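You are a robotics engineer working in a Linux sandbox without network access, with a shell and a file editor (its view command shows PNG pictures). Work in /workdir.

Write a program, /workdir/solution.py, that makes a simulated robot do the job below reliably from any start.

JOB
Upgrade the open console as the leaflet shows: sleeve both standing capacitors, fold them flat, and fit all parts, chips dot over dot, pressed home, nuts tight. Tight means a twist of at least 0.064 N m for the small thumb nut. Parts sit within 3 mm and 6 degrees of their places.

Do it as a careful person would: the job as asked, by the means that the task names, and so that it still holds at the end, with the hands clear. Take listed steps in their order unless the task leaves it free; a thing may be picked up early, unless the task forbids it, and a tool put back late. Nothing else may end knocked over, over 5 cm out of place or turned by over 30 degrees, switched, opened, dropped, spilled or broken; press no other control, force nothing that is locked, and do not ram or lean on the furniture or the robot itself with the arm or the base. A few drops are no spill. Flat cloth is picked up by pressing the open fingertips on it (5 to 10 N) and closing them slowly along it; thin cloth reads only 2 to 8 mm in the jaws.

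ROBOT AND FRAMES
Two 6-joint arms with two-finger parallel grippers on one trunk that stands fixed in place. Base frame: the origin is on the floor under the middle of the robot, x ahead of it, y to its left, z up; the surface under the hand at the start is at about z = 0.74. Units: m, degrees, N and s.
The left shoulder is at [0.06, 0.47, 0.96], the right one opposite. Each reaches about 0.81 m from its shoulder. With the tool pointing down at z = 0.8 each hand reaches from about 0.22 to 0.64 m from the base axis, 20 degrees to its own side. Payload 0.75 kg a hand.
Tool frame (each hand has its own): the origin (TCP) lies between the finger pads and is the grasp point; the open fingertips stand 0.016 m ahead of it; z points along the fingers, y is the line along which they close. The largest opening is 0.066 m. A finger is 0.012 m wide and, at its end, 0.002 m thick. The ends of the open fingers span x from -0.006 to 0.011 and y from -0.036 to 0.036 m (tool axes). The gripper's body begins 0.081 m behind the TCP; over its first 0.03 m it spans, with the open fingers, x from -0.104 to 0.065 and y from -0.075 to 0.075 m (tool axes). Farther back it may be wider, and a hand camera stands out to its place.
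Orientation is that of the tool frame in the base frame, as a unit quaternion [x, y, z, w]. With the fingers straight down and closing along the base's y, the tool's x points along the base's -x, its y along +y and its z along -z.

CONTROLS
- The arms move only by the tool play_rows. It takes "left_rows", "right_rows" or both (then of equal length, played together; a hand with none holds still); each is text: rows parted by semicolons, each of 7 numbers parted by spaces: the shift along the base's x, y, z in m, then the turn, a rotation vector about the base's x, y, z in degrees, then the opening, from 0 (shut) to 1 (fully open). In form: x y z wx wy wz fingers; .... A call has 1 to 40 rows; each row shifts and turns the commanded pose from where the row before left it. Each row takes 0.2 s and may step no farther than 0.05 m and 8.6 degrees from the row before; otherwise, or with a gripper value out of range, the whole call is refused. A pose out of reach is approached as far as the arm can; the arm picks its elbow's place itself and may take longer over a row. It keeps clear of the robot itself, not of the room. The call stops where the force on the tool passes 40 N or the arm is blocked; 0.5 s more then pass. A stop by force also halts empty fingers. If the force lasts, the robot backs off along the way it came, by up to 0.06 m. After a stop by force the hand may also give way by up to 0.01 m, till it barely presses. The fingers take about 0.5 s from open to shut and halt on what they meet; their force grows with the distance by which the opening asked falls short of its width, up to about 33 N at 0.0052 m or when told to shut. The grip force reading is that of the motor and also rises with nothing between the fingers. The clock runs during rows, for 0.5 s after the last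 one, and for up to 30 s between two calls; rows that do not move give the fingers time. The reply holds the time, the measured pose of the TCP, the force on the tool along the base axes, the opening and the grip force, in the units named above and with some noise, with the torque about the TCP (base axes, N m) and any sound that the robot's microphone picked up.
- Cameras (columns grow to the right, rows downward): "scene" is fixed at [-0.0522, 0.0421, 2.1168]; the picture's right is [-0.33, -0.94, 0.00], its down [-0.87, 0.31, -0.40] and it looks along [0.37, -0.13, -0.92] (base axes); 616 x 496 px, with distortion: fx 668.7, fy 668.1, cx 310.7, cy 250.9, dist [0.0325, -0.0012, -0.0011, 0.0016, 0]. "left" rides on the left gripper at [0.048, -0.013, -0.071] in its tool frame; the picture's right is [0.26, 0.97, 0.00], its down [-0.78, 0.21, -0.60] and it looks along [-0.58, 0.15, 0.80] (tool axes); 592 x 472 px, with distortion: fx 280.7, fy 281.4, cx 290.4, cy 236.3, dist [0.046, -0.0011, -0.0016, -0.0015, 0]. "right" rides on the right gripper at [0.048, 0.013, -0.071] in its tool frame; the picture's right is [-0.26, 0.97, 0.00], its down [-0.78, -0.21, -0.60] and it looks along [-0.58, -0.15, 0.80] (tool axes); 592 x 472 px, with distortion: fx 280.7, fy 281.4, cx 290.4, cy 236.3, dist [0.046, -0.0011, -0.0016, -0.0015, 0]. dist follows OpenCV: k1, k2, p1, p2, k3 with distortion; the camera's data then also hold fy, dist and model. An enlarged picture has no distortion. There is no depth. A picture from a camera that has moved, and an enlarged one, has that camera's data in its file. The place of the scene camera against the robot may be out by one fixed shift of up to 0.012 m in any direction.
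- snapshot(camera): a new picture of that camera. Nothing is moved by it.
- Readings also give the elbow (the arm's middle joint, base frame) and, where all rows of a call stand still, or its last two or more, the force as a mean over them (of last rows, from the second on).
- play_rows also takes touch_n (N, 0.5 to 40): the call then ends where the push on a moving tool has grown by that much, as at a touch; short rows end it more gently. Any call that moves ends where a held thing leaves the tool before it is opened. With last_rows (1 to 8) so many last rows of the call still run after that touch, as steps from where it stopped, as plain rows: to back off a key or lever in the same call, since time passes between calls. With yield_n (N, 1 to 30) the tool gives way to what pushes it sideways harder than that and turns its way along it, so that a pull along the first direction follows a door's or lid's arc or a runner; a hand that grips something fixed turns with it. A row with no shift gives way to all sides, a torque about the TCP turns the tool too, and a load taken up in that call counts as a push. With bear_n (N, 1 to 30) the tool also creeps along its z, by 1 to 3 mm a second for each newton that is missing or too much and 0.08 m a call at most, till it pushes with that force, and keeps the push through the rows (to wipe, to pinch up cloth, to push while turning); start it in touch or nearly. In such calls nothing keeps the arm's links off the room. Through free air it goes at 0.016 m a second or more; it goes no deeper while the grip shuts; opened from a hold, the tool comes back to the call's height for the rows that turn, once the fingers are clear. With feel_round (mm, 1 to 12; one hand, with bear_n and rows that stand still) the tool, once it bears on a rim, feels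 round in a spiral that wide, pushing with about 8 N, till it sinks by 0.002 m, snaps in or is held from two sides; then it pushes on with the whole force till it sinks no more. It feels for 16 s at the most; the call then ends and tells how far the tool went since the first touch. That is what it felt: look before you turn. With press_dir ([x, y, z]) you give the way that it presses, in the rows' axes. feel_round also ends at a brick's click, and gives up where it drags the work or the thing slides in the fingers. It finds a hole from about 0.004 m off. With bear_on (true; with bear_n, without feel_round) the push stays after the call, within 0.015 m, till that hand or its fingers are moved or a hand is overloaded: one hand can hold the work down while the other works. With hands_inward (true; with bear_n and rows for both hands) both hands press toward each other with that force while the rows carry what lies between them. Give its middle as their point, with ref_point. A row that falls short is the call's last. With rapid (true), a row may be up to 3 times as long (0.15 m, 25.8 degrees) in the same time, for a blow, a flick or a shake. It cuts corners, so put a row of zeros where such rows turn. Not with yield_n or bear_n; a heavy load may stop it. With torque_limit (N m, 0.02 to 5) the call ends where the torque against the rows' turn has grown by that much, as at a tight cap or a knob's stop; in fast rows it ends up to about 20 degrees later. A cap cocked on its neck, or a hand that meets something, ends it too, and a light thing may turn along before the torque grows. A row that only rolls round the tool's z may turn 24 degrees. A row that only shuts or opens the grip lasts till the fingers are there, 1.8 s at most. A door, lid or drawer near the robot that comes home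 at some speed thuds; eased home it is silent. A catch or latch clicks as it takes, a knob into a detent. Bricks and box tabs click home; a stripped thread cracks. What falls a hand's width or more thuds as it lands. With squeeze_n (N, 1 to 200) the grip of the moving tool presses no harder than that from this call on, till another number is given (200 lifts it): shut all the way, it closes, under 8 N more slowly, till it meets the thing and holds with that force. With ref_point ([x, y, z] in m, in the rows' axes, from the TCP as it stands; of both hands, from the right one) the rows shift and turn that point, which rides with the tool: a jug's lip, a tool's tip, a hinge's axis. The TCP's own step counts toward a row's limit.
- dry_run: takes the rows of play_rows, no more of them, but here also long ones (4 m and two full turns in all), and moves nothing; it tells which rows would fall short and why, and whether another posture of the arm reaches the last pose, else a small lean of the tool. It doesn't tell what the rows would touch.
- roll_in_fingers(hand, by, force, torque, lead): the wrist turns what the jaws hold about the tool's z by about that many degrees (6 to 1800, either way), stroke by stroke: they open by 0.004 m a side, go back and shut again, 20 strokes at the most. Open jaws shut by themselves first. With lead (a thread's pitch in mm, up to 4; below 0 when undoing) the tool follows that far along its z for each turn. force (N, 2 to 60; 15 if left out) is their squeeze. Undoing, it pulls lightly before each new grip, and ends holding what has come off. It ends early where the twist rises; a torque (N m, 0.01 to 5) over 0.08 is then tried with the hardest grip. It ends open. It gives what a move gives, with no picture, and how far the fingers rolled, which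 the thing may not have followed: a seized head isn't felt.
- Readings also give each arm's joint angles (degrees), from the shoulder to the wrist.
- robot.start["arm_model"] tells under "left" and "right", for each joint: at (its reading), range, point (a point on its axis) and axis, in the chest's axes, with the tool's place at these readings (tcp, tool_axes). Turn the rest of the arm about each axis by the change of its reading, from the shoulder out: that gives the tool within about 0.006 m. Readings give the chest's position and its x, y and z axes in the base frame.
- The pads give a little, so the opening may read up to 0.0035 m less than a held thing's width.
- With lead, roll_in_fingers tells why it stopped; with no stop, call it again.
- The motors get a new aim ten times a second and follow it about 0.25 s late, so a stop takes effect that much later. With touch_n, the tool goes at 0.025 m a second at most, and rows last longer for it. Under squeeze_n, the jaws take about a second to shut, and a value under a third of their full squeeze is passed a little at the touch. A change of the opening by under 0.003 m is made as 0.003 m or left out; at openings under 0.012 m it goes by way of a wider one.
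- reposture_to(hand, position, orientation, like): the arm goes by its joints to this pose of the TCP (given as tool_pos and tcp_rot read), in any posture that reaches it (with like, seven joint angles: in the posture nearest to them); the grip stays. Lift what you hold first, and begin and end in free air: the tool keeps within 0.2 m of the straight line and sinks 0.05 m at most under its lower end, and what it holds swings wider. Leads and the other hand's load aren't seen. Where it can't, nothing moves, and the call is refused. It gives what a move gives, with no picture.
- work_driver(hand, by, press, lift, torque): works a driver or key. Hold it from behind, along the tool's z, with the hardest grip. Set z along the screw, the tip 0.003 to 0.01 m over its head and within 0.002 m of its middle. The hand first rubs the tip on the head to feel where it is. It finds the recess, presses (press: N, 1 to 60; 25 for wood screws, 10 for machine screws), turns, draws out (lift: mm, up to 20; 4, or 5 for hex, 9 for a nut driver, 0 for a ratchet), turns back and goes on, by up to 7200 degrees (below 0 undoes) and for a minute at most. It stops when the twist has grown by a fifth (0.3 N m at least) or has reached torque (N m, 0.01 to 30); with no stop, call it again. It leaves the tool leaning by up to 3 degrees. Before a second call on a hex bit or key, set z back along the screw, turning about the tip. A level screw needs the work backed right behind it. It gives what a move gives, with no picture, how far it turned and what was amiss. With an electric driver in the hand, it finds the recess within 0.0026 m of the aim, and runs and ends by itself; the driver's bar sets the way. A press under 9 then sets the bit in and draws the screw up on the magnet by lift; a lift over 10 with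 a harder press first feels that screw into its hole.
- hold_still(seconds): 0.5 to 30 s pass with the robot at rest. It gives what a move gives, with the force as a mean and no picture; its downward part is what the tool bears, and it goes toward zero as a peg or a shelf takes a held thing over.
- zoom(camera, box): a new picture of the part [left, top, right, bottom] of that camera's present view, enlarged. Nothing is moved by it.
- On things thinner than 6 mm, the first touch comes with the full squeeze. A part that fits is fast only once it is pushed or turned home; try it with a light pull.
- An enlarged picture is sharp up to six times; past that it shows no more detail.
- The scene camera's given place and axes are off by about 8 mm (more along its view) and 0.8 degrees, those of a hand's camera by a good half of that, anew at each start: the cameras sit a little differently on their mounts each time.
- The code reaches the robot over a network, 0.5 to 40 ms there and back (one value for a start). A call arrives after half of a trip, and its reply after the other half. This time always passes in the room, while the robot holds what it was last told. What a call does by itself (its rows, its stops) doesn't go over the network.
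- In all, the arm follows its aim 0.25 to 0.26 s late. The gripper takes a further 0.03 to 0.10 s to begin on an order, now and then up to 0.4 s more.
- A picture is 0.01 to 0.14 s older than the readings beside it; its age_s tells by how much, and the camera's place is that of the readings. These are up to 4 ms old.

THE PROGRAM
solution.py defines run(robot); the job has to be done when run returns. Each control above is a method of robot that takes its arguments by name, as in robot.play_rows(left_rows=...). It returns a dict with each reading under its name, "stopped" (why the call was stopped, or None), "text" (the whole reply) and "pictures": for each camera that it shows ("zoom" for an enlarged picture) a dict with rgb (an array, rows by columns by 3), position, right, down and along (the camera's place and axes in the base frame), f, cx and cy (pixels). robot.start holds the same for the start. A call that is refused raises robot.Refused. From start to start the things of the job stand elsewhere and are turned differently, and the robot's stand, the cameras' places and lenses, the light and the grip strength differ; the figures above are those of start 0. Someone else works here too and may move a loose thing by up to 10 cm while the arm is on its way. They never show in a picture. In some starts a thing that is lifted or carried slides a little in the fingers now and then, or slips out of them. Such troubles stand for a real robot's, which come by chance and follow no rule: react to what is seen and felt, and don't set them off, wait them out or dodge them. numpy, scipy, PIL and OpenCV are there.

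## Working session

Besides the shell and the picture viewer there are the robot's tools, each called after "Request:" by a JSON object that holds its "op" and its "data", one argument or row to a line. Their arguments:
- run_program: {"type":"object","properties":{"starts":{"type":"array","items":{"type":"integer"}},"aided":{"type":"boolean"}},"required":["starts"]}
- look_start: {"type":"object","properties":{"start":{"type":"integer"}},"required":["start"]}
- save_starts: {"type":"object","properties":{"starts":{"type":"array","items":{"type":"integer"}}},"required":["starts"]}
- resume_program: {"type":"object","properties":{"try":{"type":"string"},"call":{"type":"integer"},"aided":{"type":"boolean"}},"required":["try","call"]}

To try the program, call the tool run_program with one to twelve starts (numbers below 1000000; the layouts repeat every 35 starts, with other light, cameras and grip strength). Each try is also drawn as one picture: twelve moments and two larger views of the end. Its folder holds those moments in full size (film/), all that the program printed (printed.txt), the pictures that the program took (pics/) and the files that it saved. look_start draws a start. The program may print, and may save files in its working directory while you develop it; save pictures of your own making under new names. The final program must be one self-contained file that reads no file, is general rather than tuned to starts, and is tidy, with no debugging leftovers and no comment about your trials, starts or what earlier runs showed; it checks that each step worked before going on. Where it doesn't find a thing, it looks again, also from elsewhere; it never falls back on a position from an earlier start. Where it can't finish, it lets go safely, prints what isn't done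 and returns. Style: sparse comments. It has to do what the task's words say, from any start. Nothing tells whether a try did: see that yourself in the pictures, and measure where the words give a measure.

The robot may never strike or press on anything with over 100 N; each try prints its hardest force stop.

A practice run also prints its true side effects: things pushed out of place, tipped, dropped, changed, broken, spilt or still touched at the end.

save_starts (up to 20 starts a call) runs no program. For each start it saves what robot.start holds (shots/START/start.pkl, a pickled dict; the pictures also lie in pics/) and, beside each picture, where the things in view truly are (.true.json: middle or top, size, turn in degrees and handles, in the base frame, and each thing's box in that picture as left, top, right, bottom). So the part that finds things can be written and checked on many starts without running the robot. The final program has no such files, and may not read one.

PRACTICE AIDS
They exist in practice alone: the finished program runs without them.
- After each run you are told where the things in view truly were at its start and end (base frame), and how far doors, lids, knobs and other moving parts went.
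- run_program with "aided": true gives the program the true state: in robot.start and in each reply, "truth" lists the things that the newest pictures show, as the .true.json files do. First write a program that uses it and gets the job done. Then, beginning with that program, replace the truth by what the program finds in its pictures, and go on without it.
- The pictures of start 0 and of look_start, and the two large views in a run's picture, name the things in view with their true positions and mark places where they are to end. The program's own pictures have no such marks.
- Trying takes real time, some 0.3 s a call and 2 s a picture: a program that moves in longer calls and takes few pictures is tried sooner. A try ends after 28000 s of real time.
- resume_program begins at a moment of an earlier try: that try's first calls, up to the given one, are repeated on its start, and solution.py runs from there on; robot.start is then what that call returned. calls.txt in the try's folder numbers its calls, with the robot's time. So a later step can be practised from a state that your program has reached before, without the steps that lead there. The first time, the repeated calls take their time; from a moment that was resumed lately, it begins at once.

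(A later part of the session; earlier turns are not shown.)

```bash
cd /workdir; cat src/a_base.py src/b_shape.py src/c_models.py
```

```text
import contextlib
import functools
import itertools
import re

import cv2
import numpy as np
from scipy.optimize import linear_sum_assignment, linprog
from scipy.spatial.transform import Rotation
import spy  #dev

cv2.setNumThreads(1)

# Lengths are in millimetres and angles in radians; only the robot's controls use metres and degrees.
DEG = np.pi / 180
EX, EY, EZ = np.eye(3)


def rot(axis, angle=1.0):
    return cv2.Rodrigues(np.asarray(axis, float) * angle)[0]


def rotvec(R):
    return Rotation.from_matrix(R).as_rotvec()


def pose(R=None, p=(0, 0, 0)):
    M = np.eye(4)
    M[:3, 3] = p
    if R is not None:
        M[:3, :3] = R
    return M


def shift(*p):
    return pose(None, np.ravel(p))


def inv(M):
    return pose(M[:3, :3].T, -M[:3, :3].T @ M[:3, 3])


def apply(M, P):
    return np.asarray(P) @ M[:3, :3].T + M[:3, 3]


def twist(x):
    return pose(rot(x[3:]), x[:3])


def untwist(M):
    return np.r_[M[:3, 3], rotvec(M[:3, :3])]


def norm(v):
    return np.linalg.norm(v, axis=-1)


def unit(v):
    return v / (norm(v)[..., None] + 1e-12)


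def angle(a, b):
    return np.arccos(np.clip(np.sum(unit(a) * unit(b), -1), -1, 1))


def swing(a, b):
    """The shortest turn that takes direction a to direction b."""
    return rot(unit(np.cross(a, b)), angle(a, b))


def apart(A, B):
    d = untwist(inv(A) @ B)
    return norm(d[:3]), norm(d[3:])


def blend(A, B, s):
    turn = rot(rotvec(B[:3, :3] @ A[:3, :3].T), s)
    return pose(turn @ A[:3, :3], A[:3, 3] + s * (B[:3, 3] - A[:3, 3]))
from a_base import *


# ---------------------------------------------------------------- shapes and pictures

def corners(lo, hi):
    return np.array([[x, y, z] for x in (lo[0], hi[0]) for y in (lo[1], hi[1]) for z in (lo[2], hi[2])], float)


def lattice(lo, hi, step):
    """Points on the faces of a box."""
    axes = [np.linspace(a, b, int(np.ceil((b - a) / step)) + 1) for a, b in zip(lo, hi)]
    P = np.stack(np.meshgrid(*axes), -1).reshape(-1, 3)
    return P[np.any((P <= np.array(lo) + 1e-6) | (P >= np.array(hi) - 1e-6), 1)]


class Piece:
    """A box or a cylinder; with no thickness along its axis, a marking on a face.

    tone is +1 where it is brighter than what lies round it, -1 where darker and 0 where either.
    """

    def __init__(self, lo, hi, tone=0, paint=None, axis=2, round_=False, facing=1, weight=1.0, corner=0.0):
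        self.lo, self.hi = np.array(lo, float), np.array(hi, float)
        self.tone, self.paint, self.axis, self.round = tone, paint, axis, round_
        self.facing, self.weight, self.corner = facing, weight, corner
        self.flat, self.middle = self.hi[axis] - self.lo[axis] < 1e-6, (self.lo + self.hi) / 2
        self.points = corners(self.lo, self.hi)
        if round_:
            square = (self.points - self.middle) * np.where(np.arange(3) != axis, 0.5 ** 0.5, 1)
            self.points = np.concatenate([square @ rot(np.eye(3)[axis], k * 22.5 * DEG) for k in range(4)]) + self.middle

    def skin(self):
        P = lattice(self.lo, self.hi, 3) - self.middle
        if self.round:
            across = np.arange(3) != self.axis
            P[:, across] *= np.minimum((self.hi - self.middle)[across] / (norm(P[:, across])[:, None] + 1e-9), 1)
        return P + self.middle

    def placed(self, M, weight):
        """A copy, moved by a pose that keeps its sides about parallel to the axes."""
        R = np.round(M[:3, :3])
        middle, half = apply(M, self.middle), np.abs(R) @ (self.hi - self.lo) / 2
        axis = int(np.argmax(np.abs(R[:, self.axis])))
        return Piece(middle - half, middle + half, self.tone, self.paint, axis, self.round,
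                     self.facing * int(R[axis, self.axis]), self.weight * weight, self.corner)


def box(x, y, z, *args, **kw):
    spans = [s if np.ndim(s) else (-s / 2, s / 2) for s in (x, y, z)]
    return Piece([s[0] for s in spans], [s[1] for s in spans], *args, **kw)


def span(middle, size):
    return middle - size / 2, middle + size / 2


def rod(a, b, diameter, ends, *args, axis=2, **kw):
    spans = [span(a, diameter), span(b, diameter)]
    spans.insert(axis, ends if np.ndim(ends) else (ends, ends))
    return box(*spans, *args, axis=axis, round_=True, **kw)


class Shape:
    """Points along the edges of a set of pieces, and which of them an eye sees."""

    def __init__(self, pieces, step=1.5, most=40):
        self.pieces, self.step, self.most = pieces, step, most
        rows = []
        for k, p in enumerate(pieces):
            if p.weight:
                rows += [np.r_[row, k] for row in (self._rims(p) if p.round else self._borders(p))]
        rows = np.array(rows)
        self.point, self.along, self.face_a, self.face_b = (rows[:, i:i + 3] for i in (0, 3, 6, 9))
        self.owner = rows[:, 12].astype(int)
        self.tone = np.array([p.tone for p in pieces])
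        self.weight = np.array([p.weight for p in pieces])
        self.flat = np.array([p.flat for p in pieces])
        self.size = np.array([np.sort(p.hi - p.lo)[1] for p in pieces])
        self.solids = [p for p, size in zip(pieces, self.size) if size > 1.9 and not p.flat]
        self.lo = np.min([p.lo for p in pieces], 0)
        self.hi = np.max([p.hi for p in pieces], 0)

    def _borders(self, p):
        E = np.eye(3)
        for i in range(3):
            j, k = (i + 1) % 3, (i + 2) % 3
            if j == p.axis:
                j, k = k, j
            margin = p.corner if i != p.axis else 0
            length = p.hi[i] - p.lo[i] - 2 * margin
            if length < 0.5:
                continue
            n = int(np.clip(length / self.step, 1, self.most))
            for sj in (-1, 1):
                for sk in ((p.facing,) if p.flat else (-1, 1)):
                    at = p.middle + (sj * E[j] + sk * E[k]) * (p.hi - p.lo) / 2
                    if i == p.axis:
                        at -= (sj * E[j] + sk * E[k]) * p.corner * 0.2
                    for s in (np.arange(n) + 0.5) / n - 0.5:
                        yield np.r_[at + s * length * E[i], E[i], sk * E[k], sj * E[j]]

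    def _rims(self, p):
        E = np.eye(3)
        i, j, k = p.axis, (p.axis + 1) % 3, (p.axis + 2) % 3
        radius = (p.hi[j] - p.lo[j]) / 2
        n = 4 * int(np.clip(np.ceil(1.6 * radius / self.step), 1, 10))
        for si in ((p.facing,) if p.flat else (-1, 1)):
            for a in (np.arange(n) + 0.5) * 2 * np.pi / n:
                out = np.cos(a) * E[j] + np.sin(a) * E[k]
                at = p.middle + si * E[i] * (p.hi - p.lo) / 2 + radius * out
                yield np.r_[at, np.cross(E[i], out), si * E[i], out]

    def hides(self, eye, points, margin=0.0):
        """Which of the points lie behind a solid piece, seen from the eye."""
        hidden = np.zeros(len(points), bool)
        ray = eye - points
        ray[np.abs(ray) < 1e-6] = 1e-6
        start = 0.25 / norm(ray)
        for p in self.solids:
            grow = margin - 0.04
            a, b = (p.lo - grow - points) / ray, (p.hi + grow - points) / ray
            near, far = np.minimum(a, b), np.maximum(a, b)
            enter = np.maximum(np.maximum(near[:, 0], near[:, 1]), np.maximum(near[:, 2], start))
            leave = np.minimum(np.minimum(far[:, 0], far[:, 1]), np.minimum(far[:, 2], 1))
            hit = enter < leave
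            if p.round and hit.any():
                across = [i for i in range(3) if i != p.axis]
                o, d = (points[hit] - p.middle)[:, across], ray[hit][:, across]
                t = np.clip(-np.sum(o * d, 1) / np.sum(d * d, 1), enter[hit], leave[hit])
                hit[hit] = norm(o + t[:, None] * d) < (p.hi - p.lo)[across[0]] / 2 + grow
            hidden |= hit
        return hidden

    def edges(self, eye, keep=None):
        """Seen edge points: place, direction, way out of the piece, tone, weight, size and piece."""
        ray = unit(eye - self.point)
        a, b = np.sum(ray * self.face_a, 1), np.sum(ray * self.face_b, 1)
        flat = self.flat[self.owner]
        seen = np.where(flat, a > 0.2, np.maximum(a, b) > 0.02)
        crease = ~flat & (np.minimum(a, b) > 0.02)
        out = np.where((flat | (a > b))[:, None], self.face_b, self.face_a)
        parts = [(self.point[seen], self.along[seen], out[seen], crease[seen], self.owner[seen])]
        for k, p in enumerate(self.pieces):
            if p.round and not p.flat and p.weight:
                axis, middle = np.eye(3)[p.axis], p.middle
                length, radius = (p.hi - p.lo) @ axis, (p.hi - p.lo)[p.axis - 1] / 2
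                to_eye = (eye - middle) * (1 - axis)
                c = radius / (norm(to_eye) + 1e-9)
                if c < 0.9:
                    n = max(1, int(length / self.step))
                    run = ((np.arange(n) + 0.5) / n - 0.5)[:, None] * length * axis + middle
                    for side in (-1, 1):
                        o = c * unit(to_eye) + side * np.sqrt(1 - c * c) * np.cross(axis, unit(to_eye))
                        parts.append((run + radius * o, np.tile(axis, (n, 1)), np.tile(o, (n, 1)),
                                      np.zeros(n, bool), np.full(n, k)))
        P, along, out, crease, owner = (np.concatenate(c) for c in zip(*parts))
        use = np.arange(len(P)) if keep is None else np.flatnonzero(keep(P))
        use = use[~self.hides(eye, P[use])]
        crease, owner = crease[use], owner[use]
        return (P[use], along[use], out[use], np.where(crease, 0, self.tone[owner]),
                self.weight[owner] * np.where(crease, 0.35, 1), self.size[owner], owner)


class View:
    """A picture without distortion, with the camera's pose and a mask of what is in the way."""

    def __init__(self, picture, camera):
        self.rgb = np.asarray(picture['rgb'])
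        self.f, self.middle = picture['f'], np.array([picture['cx'], picture['cy']])
        self.camera = camera
        self.blocked = np.zeros(self.rgb.shape[:2], np.uint8)
        self._soft = {}

    def soft(self, sigma):
        sigma = 2 ** (round(2 * np.log2(max(sigma, 0.7))) / 2)
        if sigma not in self._soft:
            self._soft[sigma] = cv2.GaussianBlur(self.rgb.astype(np.float32), (0, 0), sigma)
        return self._soft[sigma]

    def shrunk(self, share):
        rgb = cv2.resize(self.rgb, None, fx=share, fy=share, interpolation=cv2.INTER_AREA)
        cx, cy = (self.middle + 0.5) * share - 0.5
        small = View({'rgb': rgb, 'f': self.f * share, 'cx': cx, 'cy': cy}, self.camera)
        small.blocked = cv2.resize(self.blocked, rgb.shape[1::-1], interpolation=cv2.INTER_NEAREST)
        return small

    def pixel(self, c):
        return c[..., :2] / np.maximum(c[..., 2:], 1.0) * self.f + self.middle

    def project(self, P):
        return self.pixel(apply(inv(self.camera), P))

    def rays(self, u):
        flat = (np.asarray(u, float) - self.middle) / self.f
        return np.concatenate([flat, np.ones_like(flat[..., :1])], -1) @ self.camera[:3, :3].T

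    def on_level(self, u, z):
        d, eye = self.rays(u), self.camera[:3, 3]
        return eye + d * (z - eye[2]) / np.minimum(d[..., 2:], -0.05)

    def fill(self, canvas, M, points, value, corner=(0, 0)):
        """Paints the outline of a convex body onto a canvas that starts at the given pixel."""
        c = (apply(M, points) - self.camera[:3, 3]) @ self.camera[:3, :3]
        if c[:, 2].min() < 10:
            a, b = c[c[:, 2] >= 10][:, None], c[c[:, 2] < 10]
            c = np.r_[a[:, 0], (a + (b - a) * (a[..., 2:] - 10) / (a - b)[..., 2:]).reshape(-1, 3)]
        if len(c):
            u = np.round(8 * (self.pixel(c) - corner)).astype(np.int32)
            cv2.fillConvexPoly(canvas, cv2.convexHull(u), value, cv2.LINE_8, 3)

    def free(self, u, border=3):
        h, w = self.blocked.shape
        x, y = u[..., 0], u[..., 1]
        inside = (x > border) & (x < w - 1 - border) & (y > border) & (y < h - 1 - border)
        return inside & (self.blocked[np.clip(y, 0, h - 1).astype(int), np.clip(x, 0, w - 1).astype(int)] == 0)


def sample(image, u):
    u = u.astype(np.float32)
    return cv2.remap(image, u[..., 0], u[..., 1], cv2.INTER_LINEAR, borderMode=cv2.BORDER_REPLICATE)


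def project_edges(view, local, P, along, out):
    """Pixels of edge points and their outward normals in the picture; local is the shape's pose in the camera."""
    c = apply(local, P)
    u = view.pixel(c)
    t = unit(view.pixel(c + 0.1 * along @ local[:3, :3].T) - u)
    n = np.c_[t[:, 1], -t[:, 0]]
    n *= np.where(np.sum((view.pixel(c + 0.1 * out @ local[:3, :3].T) - u) * n, 1) < 0, -1, 1)[:, None]
    return c, u, n


def find_steps(view, u, n, tone, stride, reach=6):
    """Offsets along n, in pixels, and strengths of the three clearest steps in colour near each point."""
    d = np.arange(-reach - 2, reach + 3) * stride
    line = u[:, None] + d[None, :, None] * n[:, None]
    aside = 1.3 * stride * np.c_[n[:, 1], -n[:, 0]][:, None]
    image = view.soft(0.7 * stride)
    v = (sample(image, line) + sample(image, line + aside) + sample(image, line - aside)) / 3
    g = v[:, :-2] - v[:, 2:]
    size = np.sqrt(np.mean(g * g, 2))
    mean = (v[:, :-2] + v[:, 2:]) / 2
    contrast = np.sqrt(np.mean((g / (0.7 * mean + 0.3 * mean.mean(2, keepdims=True) + 14)) ** 2, 2))[:, 1:-1]
    contrast *= np.where(g[:, 1:-1].sum(2) * tone[:, None] < 0, 0.2, 1)
    a, b, c = size[:, :-2], size[:, 1:-1], size[:, 2:]
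    strength = np.where((b >= a) & (b > c), contrast ** 2 / (contrast ** 2 + 0.09 ** 2), 0)
    offset = d[2:-2] + stride * 0.5 * (a - c) / np.minimum(a - 2 * b + c, -1e-6)
    rank = np.argsort(-strength * (1 + contrast), 1)[:, :3]
    return np.take_along_axis(offset, rank, 1), np.take_along_axis(strength, rank, 1)


class Fit:
    def __init__(self, M, score=0.0, seen=0.0, info=None):
        self.pose, self.score, self.seen = M, score, seen
        self.info = np.zeros((6, 6)) if info is None else info


def stiffness(mm, degrees):
    """Information matrix of a pose that is known to so many mm and degrees."""
    return np.diag(1 / np.r_[np.broadcast_to(mm, 3), np.broadcast_to(degrees, 3) * DEG] ** 2)


def fit_edges(shape, view, M, reach, prior=None, anchor=None, finest=1.0, screens=()):
    """Moves the pose M until the shape's edges lie on the picture's, searching within reach pixels at first.

    prior (in the shape's axes) holds the pose near anchor. screens are (shape, pose) that may hide it.
    """
    anchor = M if anchor is None else anchor
    prior = stiffness(30, 30) if prior is None else prior
    to_camera = inv(view.camera)
    strides = [max(reach / 6, finest)]
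    while strides[-1] > finest:
        strides.append(max(strides[-1] / 1.8, finest))
    result = Fit(M)
    for stride in [strides[0]] + strides + [finest]:
        local = to_camera @ M
        P, along, out, tone, weight, size, owner = shape.edges(
            inv(local)[:3, 3], lambda P: view.free(view.pixel(apply(local, P))))
        c, u, n = project_edges(view, local, P, along, out)
        use = size * view.f / c[:, 2] > (2.5 * stride if stride > finest else 1.0)
< truncated lines 361-427 >
...     h, w = self.maps.shape[2:]
        at = np.clip(np.round(u[use] / self.stride).astype(int) + self.pad, r, [w - 1 - r, h - 1 - r])
        first = (((tone[use] + 1) * self.WAYS + self.way(n[use])) * h + at[:, 1]) * w + at[:, 0]
        dy, dx = np.mgrid[-r:r + 1, -r:r + 1].reshape(2, -1)
        score = weight[use] @ self.maps.ravel()[first[:, None] + dy * w + dx] / (255 * weight[use].sum())
        k = np.argmax(score * (1 - 0.1 * (dx * dx + dy * dy) / r ** 2))
        u = view.project(middle) + self.stride * np.array([dx[k], dy[k]])
        there = view.on_level(u, middle[2]) if level else view.camera[:3, 3] + depth * view.rays(u)
        return score[k], shift(there - middle) @ M


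def track(shape, view, M, radius, prior, turns=(0,), screens=(), level=True, grain=0.8):
    """Finds a shape that lies within radius of M, turned about the vertical by about one of the given angles."""
    middle = apply(M, (shape.lo + shape.hi) / 2)
    matcher = Matcher(view, max(grain, radius / 25) * view.f / max(apply(inv(view.camera), middle)[2], 50))
    found = [matcher.match(shape, shift(middle) @ pose(rot(EZ, t * DEG)) @ shift(-middle) @ M, radius, level) for t in turns]
    return fit_edges(shape, view, max(found, key=lambda f: f[0])[1], 2.5 * matcher.stride, prior, screens=screens)
from c_hand import *


# ---------------------------------------------------------------- the console
# Console frame: origin under its middle, x along it towards the A/V socket, y towards the cartridge slot.

PCB, SOCKET_TOP, PITCH = 20.0, 24.4, 2.54
CAPACITORS, CAP_PIVOT, CAP_TOP = ((-84, 2), (-52, 2)), 28.0, 52.0
STUDS, STUD_TOP = ((-20, -4), (70, -4)), 38.8
CAPACITOR = rod(0, 0, 6, (39.5 - CAP_PIVOT, CAP_TOP - CAP_PIVOT), weight=0.5)
LEAD = rod(0, 0, 2, (0, 60 - CAP_PIVOT))


def pivot(k, degrees):
    """The pose on the console of a capacitor's pivot, with z along the capacitor."""
    return pose(rot(EX, degrees * DEG), (*CAPACITORS[k], CAP_PIVOT))


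def socket(x, y, pins, length, foot, top):
    rings = [rod(x + (i - (pins - 1) / 2) * PITCH, y + s * 7.62, 1.9, top, 1, 'gold', weight=0.6)
             for i in range(pins) for s in (-1, 1)]
    return [box(span(x, length), span(y, 20), (foot, top - 0.1), -1, 'black', corner=0.5),
            box(span(x, length - 8), span(y, 8), (top, top), 1, 'green'),
            rod(x - length / 2 + 2, y, 2.7, top, 1, 'white')] + rings


def outline(xs, ys, width=0.9):
    return ([box(span(x, width), ys, (PCB, PCB), 1, weight=0.5) for x in xs]
            + [box(xs, span(y, width), (PCB, PCB), 1, weight=0.5) for y in ys])


def console_pieces():
    pieces = [box(261, 171.5, (2, 17.5), -1, corner=8, weight=0.3),
              box(249, 158.5, (PCB, PCB), 1, corner=4, weight=0.4)]
    for x, y, pins, length in ((-84, -56, 12, 33), (-30, -56, 12, 33), (28, -56, 14, 38), (25, -4, 20, 53)):
        pieces += socket(x, y, pins, length, PCB, SOCKET_TOP)
    pieces += [box(span(88, 52.7), span(-57.3, 14), (22.6, 24.3), -1, weight=0.5),
               box(span(104, 14), span(40, 48), (PCB, 27.1), 1, corner=0.5),
               box(span(104, 5.4), span(40, 36.4), (27.1, 27.1), -1),
               box(span(24, 55.6), span(56, 8.7), (PCB, 34.8), -1, corner=0.5),
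               box(span(-102, 26.6), span(42, 50.6), (PCB, 41.7), 0, corner=1, weight=0.6),
               box(span(-102, 25.4), span(42, 49.5), (41.8, 41.8), -1, corner=1, weight=0.6),
               box(span(-52, 14.2), span(58, 8.2), (22.6, 22.6), 1),
               box(span(-52, 9.9), span(58, 4.2), (22.8, 32.7), -1),
               box(span(-52, 10), span(59.6, 1), (32.7, 38.5), 0, weight=0.3),
               rod(76, 64, 9.7, (PCB, 33.2), -1), rod(-110, -8, 6.5, (PCB, 41.2)),
               box(span(-111, 11), span(-28.7, 3.8), (PCB, 32.5), corner=2, weight=0.3)]
    pieces += [rod(x, y, 3.5, (PCB, STUD_TOP), weight=0.4) for x, y in STUDS]
    pieces += [rod(x, y, 4.5, (22.3, 26.7), -1) for x, y in ((-76.1, 68.2), (-28.1, 70.2), (69.9, 36.2))]
    pieces += [box(span(24 + (i - 7.5) * 3, 1.55), span(56 + s * 1.8, 2), (34.9, 34.9), 1, weight=0.6)
               for i in range(16) for s in (-1, 1)]
    pieces += [box(span(x, 6), span(-72.1, 2.3), (21.8, 21.8), 1, corner=0.8) for x in (-106, -57, -2, 54)]
    pieces += [box(span(x, w), span(y, h), (21.9, 21.9), 1, weight=0.6) for x, y, w, h in (
        (-52.3, 25.9, 37, 5.8), (28.3, 29.9, 42.8, 5.8), (104.1, -11.3, 5.9, 23.6),
        (-84, -17.3, 5.8, 23.6), (-52, -17.3, 5.8, 23.6))]
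    pieces += outline((-29.8, 80), (-25.25, 17)) + outline((-90.4, -77.6), (-35.3, 5))
    pieces += outline((-58.2, -45.6), (-35.3, 5))
    pieces += [box(span(x, w), 150, (PCB, PCB), 1, weight=0.5) for x, w in ((-122.6, 2.9), (123, 3.6))]
    pieces += [box(238, span(y, 2.9), (PCB, PCB), 1, weight=0.5) for y in (-77.6, 77.6)]
    return pieces


# ---------------------------------------------------------------- the tray
# Tray frame: origin on its floor, in the middle.

TABLE, FLOOR = 740.0, 745.0
PADS = ((-25, 280, 20, 36), (-25, 200, 20, 36), (-95, 300, 20, 40), (35, -205, 20, 56), (-35, -235, 20, 60),
        (60, -305, 52, 18), (65, 295, 49, 25))
PEGS = ((-95, 230), (-95, 185))


TRAY_FLOOR, TRAY_LABEL = box(296, 716, (0, 0), 0, 'blue'), box(span(-137, 14), 67, (0, 0))
TABLE_TOP, MAT = box((-198, 215), 1040, (-5, -5), 0, 'beige'), box((-180.5, 216), 437, (-5, -5), -1, 'slate')
MAT_LINES = [box(span(-174.3, 1), 420, (-5, -5))] + [box((-170, 158), span(y, 1), (-5, -5)) for y in (-212.3, 212.3)]
LEAFLET = box((163, 300), (-280, 280), (-5, 10))


def tray_pieces():
    return ([box(span(s * 147.5, 4.6), 716, (-5, 6), -1, 'rim') for s in (-1, 1)]
            + [box(296, span(s * 357.5, 4.6), (-5, 6), -1, 'rim') for s in (-1, 1)]
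            + [box(span(x, a), span(y, b), (0, 8), 1, 'pink', weight=2) for x, y, a, b in PADS]
            + [rod(x, y, 5.4, (0, 9), -1, 'rim') for x, y in PEGS])


# ---------------------------------------------------------------- the parts
# Each part's frame lies at the middle of its foot, with the console's axes once it is fitted.

PAD_POINTS = np.array([[x, 0, z] for x in np.arange(-0.8, 8, 1.4) for z in np.arange(15.5, 9, -1.0)])
TIP_MIDDLE = np.array([3.4, 0, TIP])
DEPTHS = np.array([-2.4, -1.6, -0.8, 0, 0.8, 1.6, 2.4, 3.2, 4.2, 5.5, 7.5, 10])


class Grip:
    """Two opposite sides by which a part can be held: the axis across them and the box that they bound."""

    def __init__(self, axis, sides, cost=0.0, fits=True, slide=(0,), tip=TIP_MIDDLE):
        self.axis, self.lo, self.hi, self.cost, self.fits = axis, sides.lo, sides.hi, cost, fits
        self.slide, self.tip, self.width = slide, np.array(tip), (sides.hi - sides.lo)[axis]

    def holds(self):
        """For each way of coming in, tool poses in the part's frame and how poorly each holds."""
        across, middle, size = np.eye(3)[self.axis], (self.lo + self.hi) / 2, self.hi - self.lo
        others = [i for i in range(3) if i != self.axis]
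        longer = np.eye(3)[max(others, key=lambda i: size[i])]
        for flip in (1, -1):
            for a in np.arange(48) * 7.5 * DEG:
                ahead = rot(across, a) @ np.eye(3)[others[1]]
                R = np.c_[np.cross(flip * across, ahead), flip * across, ahead]
                to_edge = np.min(size / 2 / (np.abs(ahead) + 1e-9))
                tips = np.array([middle + s * longer + (d - to_edge) * ahead for s in self.slide for d in DEPTHS])
                pads = (PAD_POINTS - self.tip) @ R.T + tips[:, None] - middle
                area = 1.4 * np.clip(np.min((size / 2 - np.abs(pads))[..., others], -1) + 0.5, 0, 1).sum(1)
                poor = np.where(area > 4, 5 / (area + 1e-3), np.inf) + 0.02 * np.abs(np.repeat(self.slide, len(DEPTHS)))
                yield [pose(R, t - R @ self.tip) for t in tips], poor - 0.005 * np.tile(DEPTHS, len(self.slide))


class Kind:
    """What a part looks like, how it can be held, how it rests, and how else it may be propped up."""

    def __init__(self, name, pieces, hull, grips, rests, turns=1, two_ended=False, squeeze=15, props=()):
        self.name, self.shape, self.hull, self.grips, self.squeeze = name, Shape(pieces, 1.0), hull, grips, squeeze
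        self.round, self.sketch = turns > 2, Shape([p for p in pieces if p.paint or p.weight > 0.55 or p.weight == 0.25], 1.0 if turns > 2 else 1.5)
        self.outer = np.concatenate([p.points for p in hull])
        self.middle = (self.outer.min(0) + self.outer.max(0)) / 2
        self.radius = norm(self.outer - self.middle).max()
        self.skin = np.concatenate([p.skin() for p in hull])
        self.lies = [pose(R, -R @ self.middle * [1, 1, 0] - EZ * np.min(self.outer @ R[2])) for R in (*rests, *props)]
        self.rests = self.lies[:len(rests)]
        ends = [np.eye(4)] + [pose(rot(EY, np.pi), 2 * self.middle * EZ)] * two_ended
        self.likes = np.array([E @ pose(rot(EZ, 2 * np.pi * k / turns)) for E in ends for k in range(turns)])
        self._holds = None

    def holds(self):
        """Tool poses by way and place, their costs, and each way's grip."""
        if self._holds is None:
            count = len(DEPTHS) * max(len(g.slide) for g in self.grips)
            G, cost, grips = zip(*[(np.resize(G, (count, 4, 4)), np.resize(poor, count) + g.cost, g)
                                   for g in self.grips for G, poor in g.holds()])
            self._holds = np.array(G), np.array(cost), grips
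        return self._holds


UPRIGHT, UPSIDE_DOWN = np.eye(3), rot(EX, np.pi)
ON_SIDES, ON_ENDS = ([rot(axis, s * np.pi / 2) for s in (1, -1)] for axis in (EX, EY))


def chip(name, pins, paint):
    length = pins * PITCH + 1.6
    places = [((i - (pins - 1) / 2) * PITCH, s) for i in range(pins) for s in (-1, 1)]
    pieces = [box(length, 14, (4.6, 8), 0 if paint == 'orange' else -1, 'black'),
              box(length - 1, 13, (8.01, 8.01), 0, paint, weight=0),
              box(span(2, 21), 9, (8.02, 8.02), 0, 'print' if paint == 'black' else paint, weight=0),
              rod(3.5 - length / 2, 0, 4.5, 8.1, 1, 'dot', weight=1.5)]
    pieces += [box(length - 2, span(s * 7.4, 0.8), (6.3, 6.3), 0, 'print', weight=0) for s in (-1, 1)]
    pieces += [box(length - 1, (s * 7.8, s * 7.8), (4.5, 6.5), 0, 'print', axis=1, facing=s, weight=0) for s in (-1, 1)]
    pieces += [box(span(x, 1.45), span(s * 7.4, 0.7), (4.5, 6.3), weight=0.25) for x, s in places]
    pieces += [box(span(x, 0.5), span(s * 7.62, 0.25), (0, 4.5), weight=0.08) for x, s in places]
    grips = [Grip(1, box(length, 15.6, (2.5, 8)), slide=(0, -length / 4, length / 4)),
             Grip(0, box(length, 14, (4.6, 8)), 0.1), Grip(2, box(length, 14, (0, 8)), 2, False)]
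    return Kind(name, pieces, [box(length, 15.6, (0, 8))], grips, [UPRIGHT, *ON_SIDES, UPSIDE_DOWN])


def card():
    board = box(108, 40, (10.4, 12), 0, 'purple', corner=3)
    pieces = [board, rod(-45, 0, 4.65, 12.05), rod(45, 0, 4.65, 12.05),
              box(span(-28, 11.7), span(15.45, 6.9), (12, 15.3), 1, 'yellow')]
    pieces += [box(span(x, 7.85), span(13.85, 7.2), (12, 13.3), -1, weight=0.5) for x in (-8.05, 5.95, 19.85)]
    pieces += socket(0, 0, 20, 53, 12, 16.4) + [box(52, 18, (4.4, 10.4), -1, weight=0.2)]
    hull = [board, box(53, 20, (0, 16.4)), box(span(-28, 11.7), span(15.45, 6.9), (12, 15.3))]
    grips = [Grip(1, box(100, 40, (7, 12)), slide=(0, -14, 14)), Grip(1, box(53, 20, (12, 16.4)), 1.0)]
    return Kind('upgrade card', pieces, hull, grips, [UPRIGHT, UPSIDE_DOWN])


def jack():
    body, tongue = box(15.8, 54, (5, 27), -1, 'black', corner=0.5), box(4.5, 36, (0, 5), -1, 'black', weight=0.5)
    pieces, barrels = [body, tongue], []
    for y, paint in ((-17.15, 'yellow'), (0, 'white'), (17.15, 'red')):
        barrels.append(rod(y, 17, 8.15, (9.8, 17.8), 0, 'any', axis=0, weight=0.6))
        pieces += [rod(0, y, 8.9, 27.1, 1, paint), rod(y, 17, 12, (8, 9.8), 1, paint, axis=0, weight=0.6)]
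    return Kind('jack block', pieces + barrels, [body, tongue] + barrels, [Grip(1, body)],
                [rot(EY, 39 * DEG), rot(EY, -np.pi / 2), UPSIDE_DOWN], props=[UPRIGHT, rot(EY, 105 * DEG)])


def heat_sink():
    pieces = [box(25.2, 9, (0, 25), -1, 'black'), box(10.65, 5, (25.1, 25.1), -1, weight=0.6)]
    pieces += [box(span((i - 2.5) * 5, 1.05), span(y, 3.5), (0, 25), -1, 'black', weight=0.5 if i % 5 == 0 else 0.15)
               for i in range(6) for y in (-6.25, 6.25)]
    body = box(26, 16, (0, 25))
    return Kind('heat sink', pieces, [body], [Grip(0, body), Grip(1, body, 0.2), Grip(2, body, 1, False)],
                [UPRIGHT, ON_SIDES[0], ON_ENDS[0], UPSIDE_DOWN], 2)


def lid():
    body = box(29.3, 53, (0.2, 10), 0, 'grey')
    pieces = [body] + [rod(0, y, 4.2, 10.05, -1, 'hole') for y in (-14, 14)]
    return Kind('modulator lid', pieces, [box(30.5, 54.5, (0, 10))], [Grip(0, body, slide=(0, -10, 10)), Grip(1, body, 0.2)],
                [UPRIGHT, ON_SIDES[0], ON_ENDS[0], UPSIDE_DOWN], 2)


def guide():
    body = box(72, 22, (0, 26), 0, 'grey', corner=2)
    pieces = [body, box(66.9, 16.9, (26.05, 26.05), -1, 'any', corner=1), box(57.5, 10.5, (-0.05, -0.05), -1, 'any', facing=-1)]
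    return Kind('cartridge guide', pieces, [body], [Grip(1, body, slide=(0, -16, 16)), Grip(2, body, 1, False)],
                [UPRIGHT, ON_SIDES[0], UPSIDE_DOWN], 2)


def tube(name, diameter, bore, length, tone, paint, collar=0.0, slide=(0,), tip=TIP_MIDDLE, **more):
    body = rod(0, 0, diameter, (collar, length), tone, paint)
    solids = [body] + [rod(0, 0, 9.4, (0, collar), tone, paint)] * (collar > 0)
    holes = [rod(0, 0, bore, length + 0.05, -1, 'hole'), rod(0, 0, bore, -0.05, -1, 'hole', facing=-1)]
    grips = [Grip(1, box(4, diameter, (collar, length)), slide=slide, tip=tip),
             Grip(2, box(0.8 * diameter, 0.8 * diameter, (0, length)), 1, False, (0, -2.5, 2.5, -5, 5))]
    rests = [UPRIGHT] * (length < 2 * diameter) + [ON_ENDS[0]] + [UPSIDE_DOWN] * (collar > 0)
    return Kind(name, solids + holes, solids, grips, rests, 24, collar == 0, **more)


MEMORY, BOOT, GRAPHICS = chip('memory chip', 12, 'black'), chip('boot chip', 14, 'orange'), chip('graphics chip', 20, 'black')
CARD, JACK, SINK, LID, GUIDE = card(), jack(), heat_sink(), lid(), guide()
SLEEVE = tube('sleeve', 8.5, 6.9, 26, 0, 'black', slide=(0, -6, 6), squeeze=5)
SPACER = tube('spacer', 11, 4.6, 11.4, 0, 'white')
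NUT = tube('thumb nut', 13, 4.3, 13, 0, 'gold', 3.8, tip=(0, 0, TIP))
CHIPS = (BOOT, MEMORY, GRAPHICS)
KINDS = (SLEEVE, BOOT, MEMORY, SPACER, CARD, NUT, GRAPHICS, LID, SINK, JACK, GUIDE)

STEPS = ([(SLEEVE, (*at, CAP_PIVOT + 2)) for at in CAPACITORS]
         + [(BOOT, (28, -56, 21)), (MEMORY, (-30, -56, 21)), (MEMORY, (-84, -56, 21))]
         + [(SPACER, (*at, 20.6)) for at in STUDS] + [(CARD, (25, -4, 21.3))] + [(NUT, (*at, 33.4)) for at in STUDS]
         + [(GRAPHICS, (25, -4, 34.3)), (LID, (-102, 42, 33.5)), (SINK, (-52, 58, 22.6)),
            (JACK, (104, 40, 20.9)), (GUIDE, (24, 56, PCB))])
```

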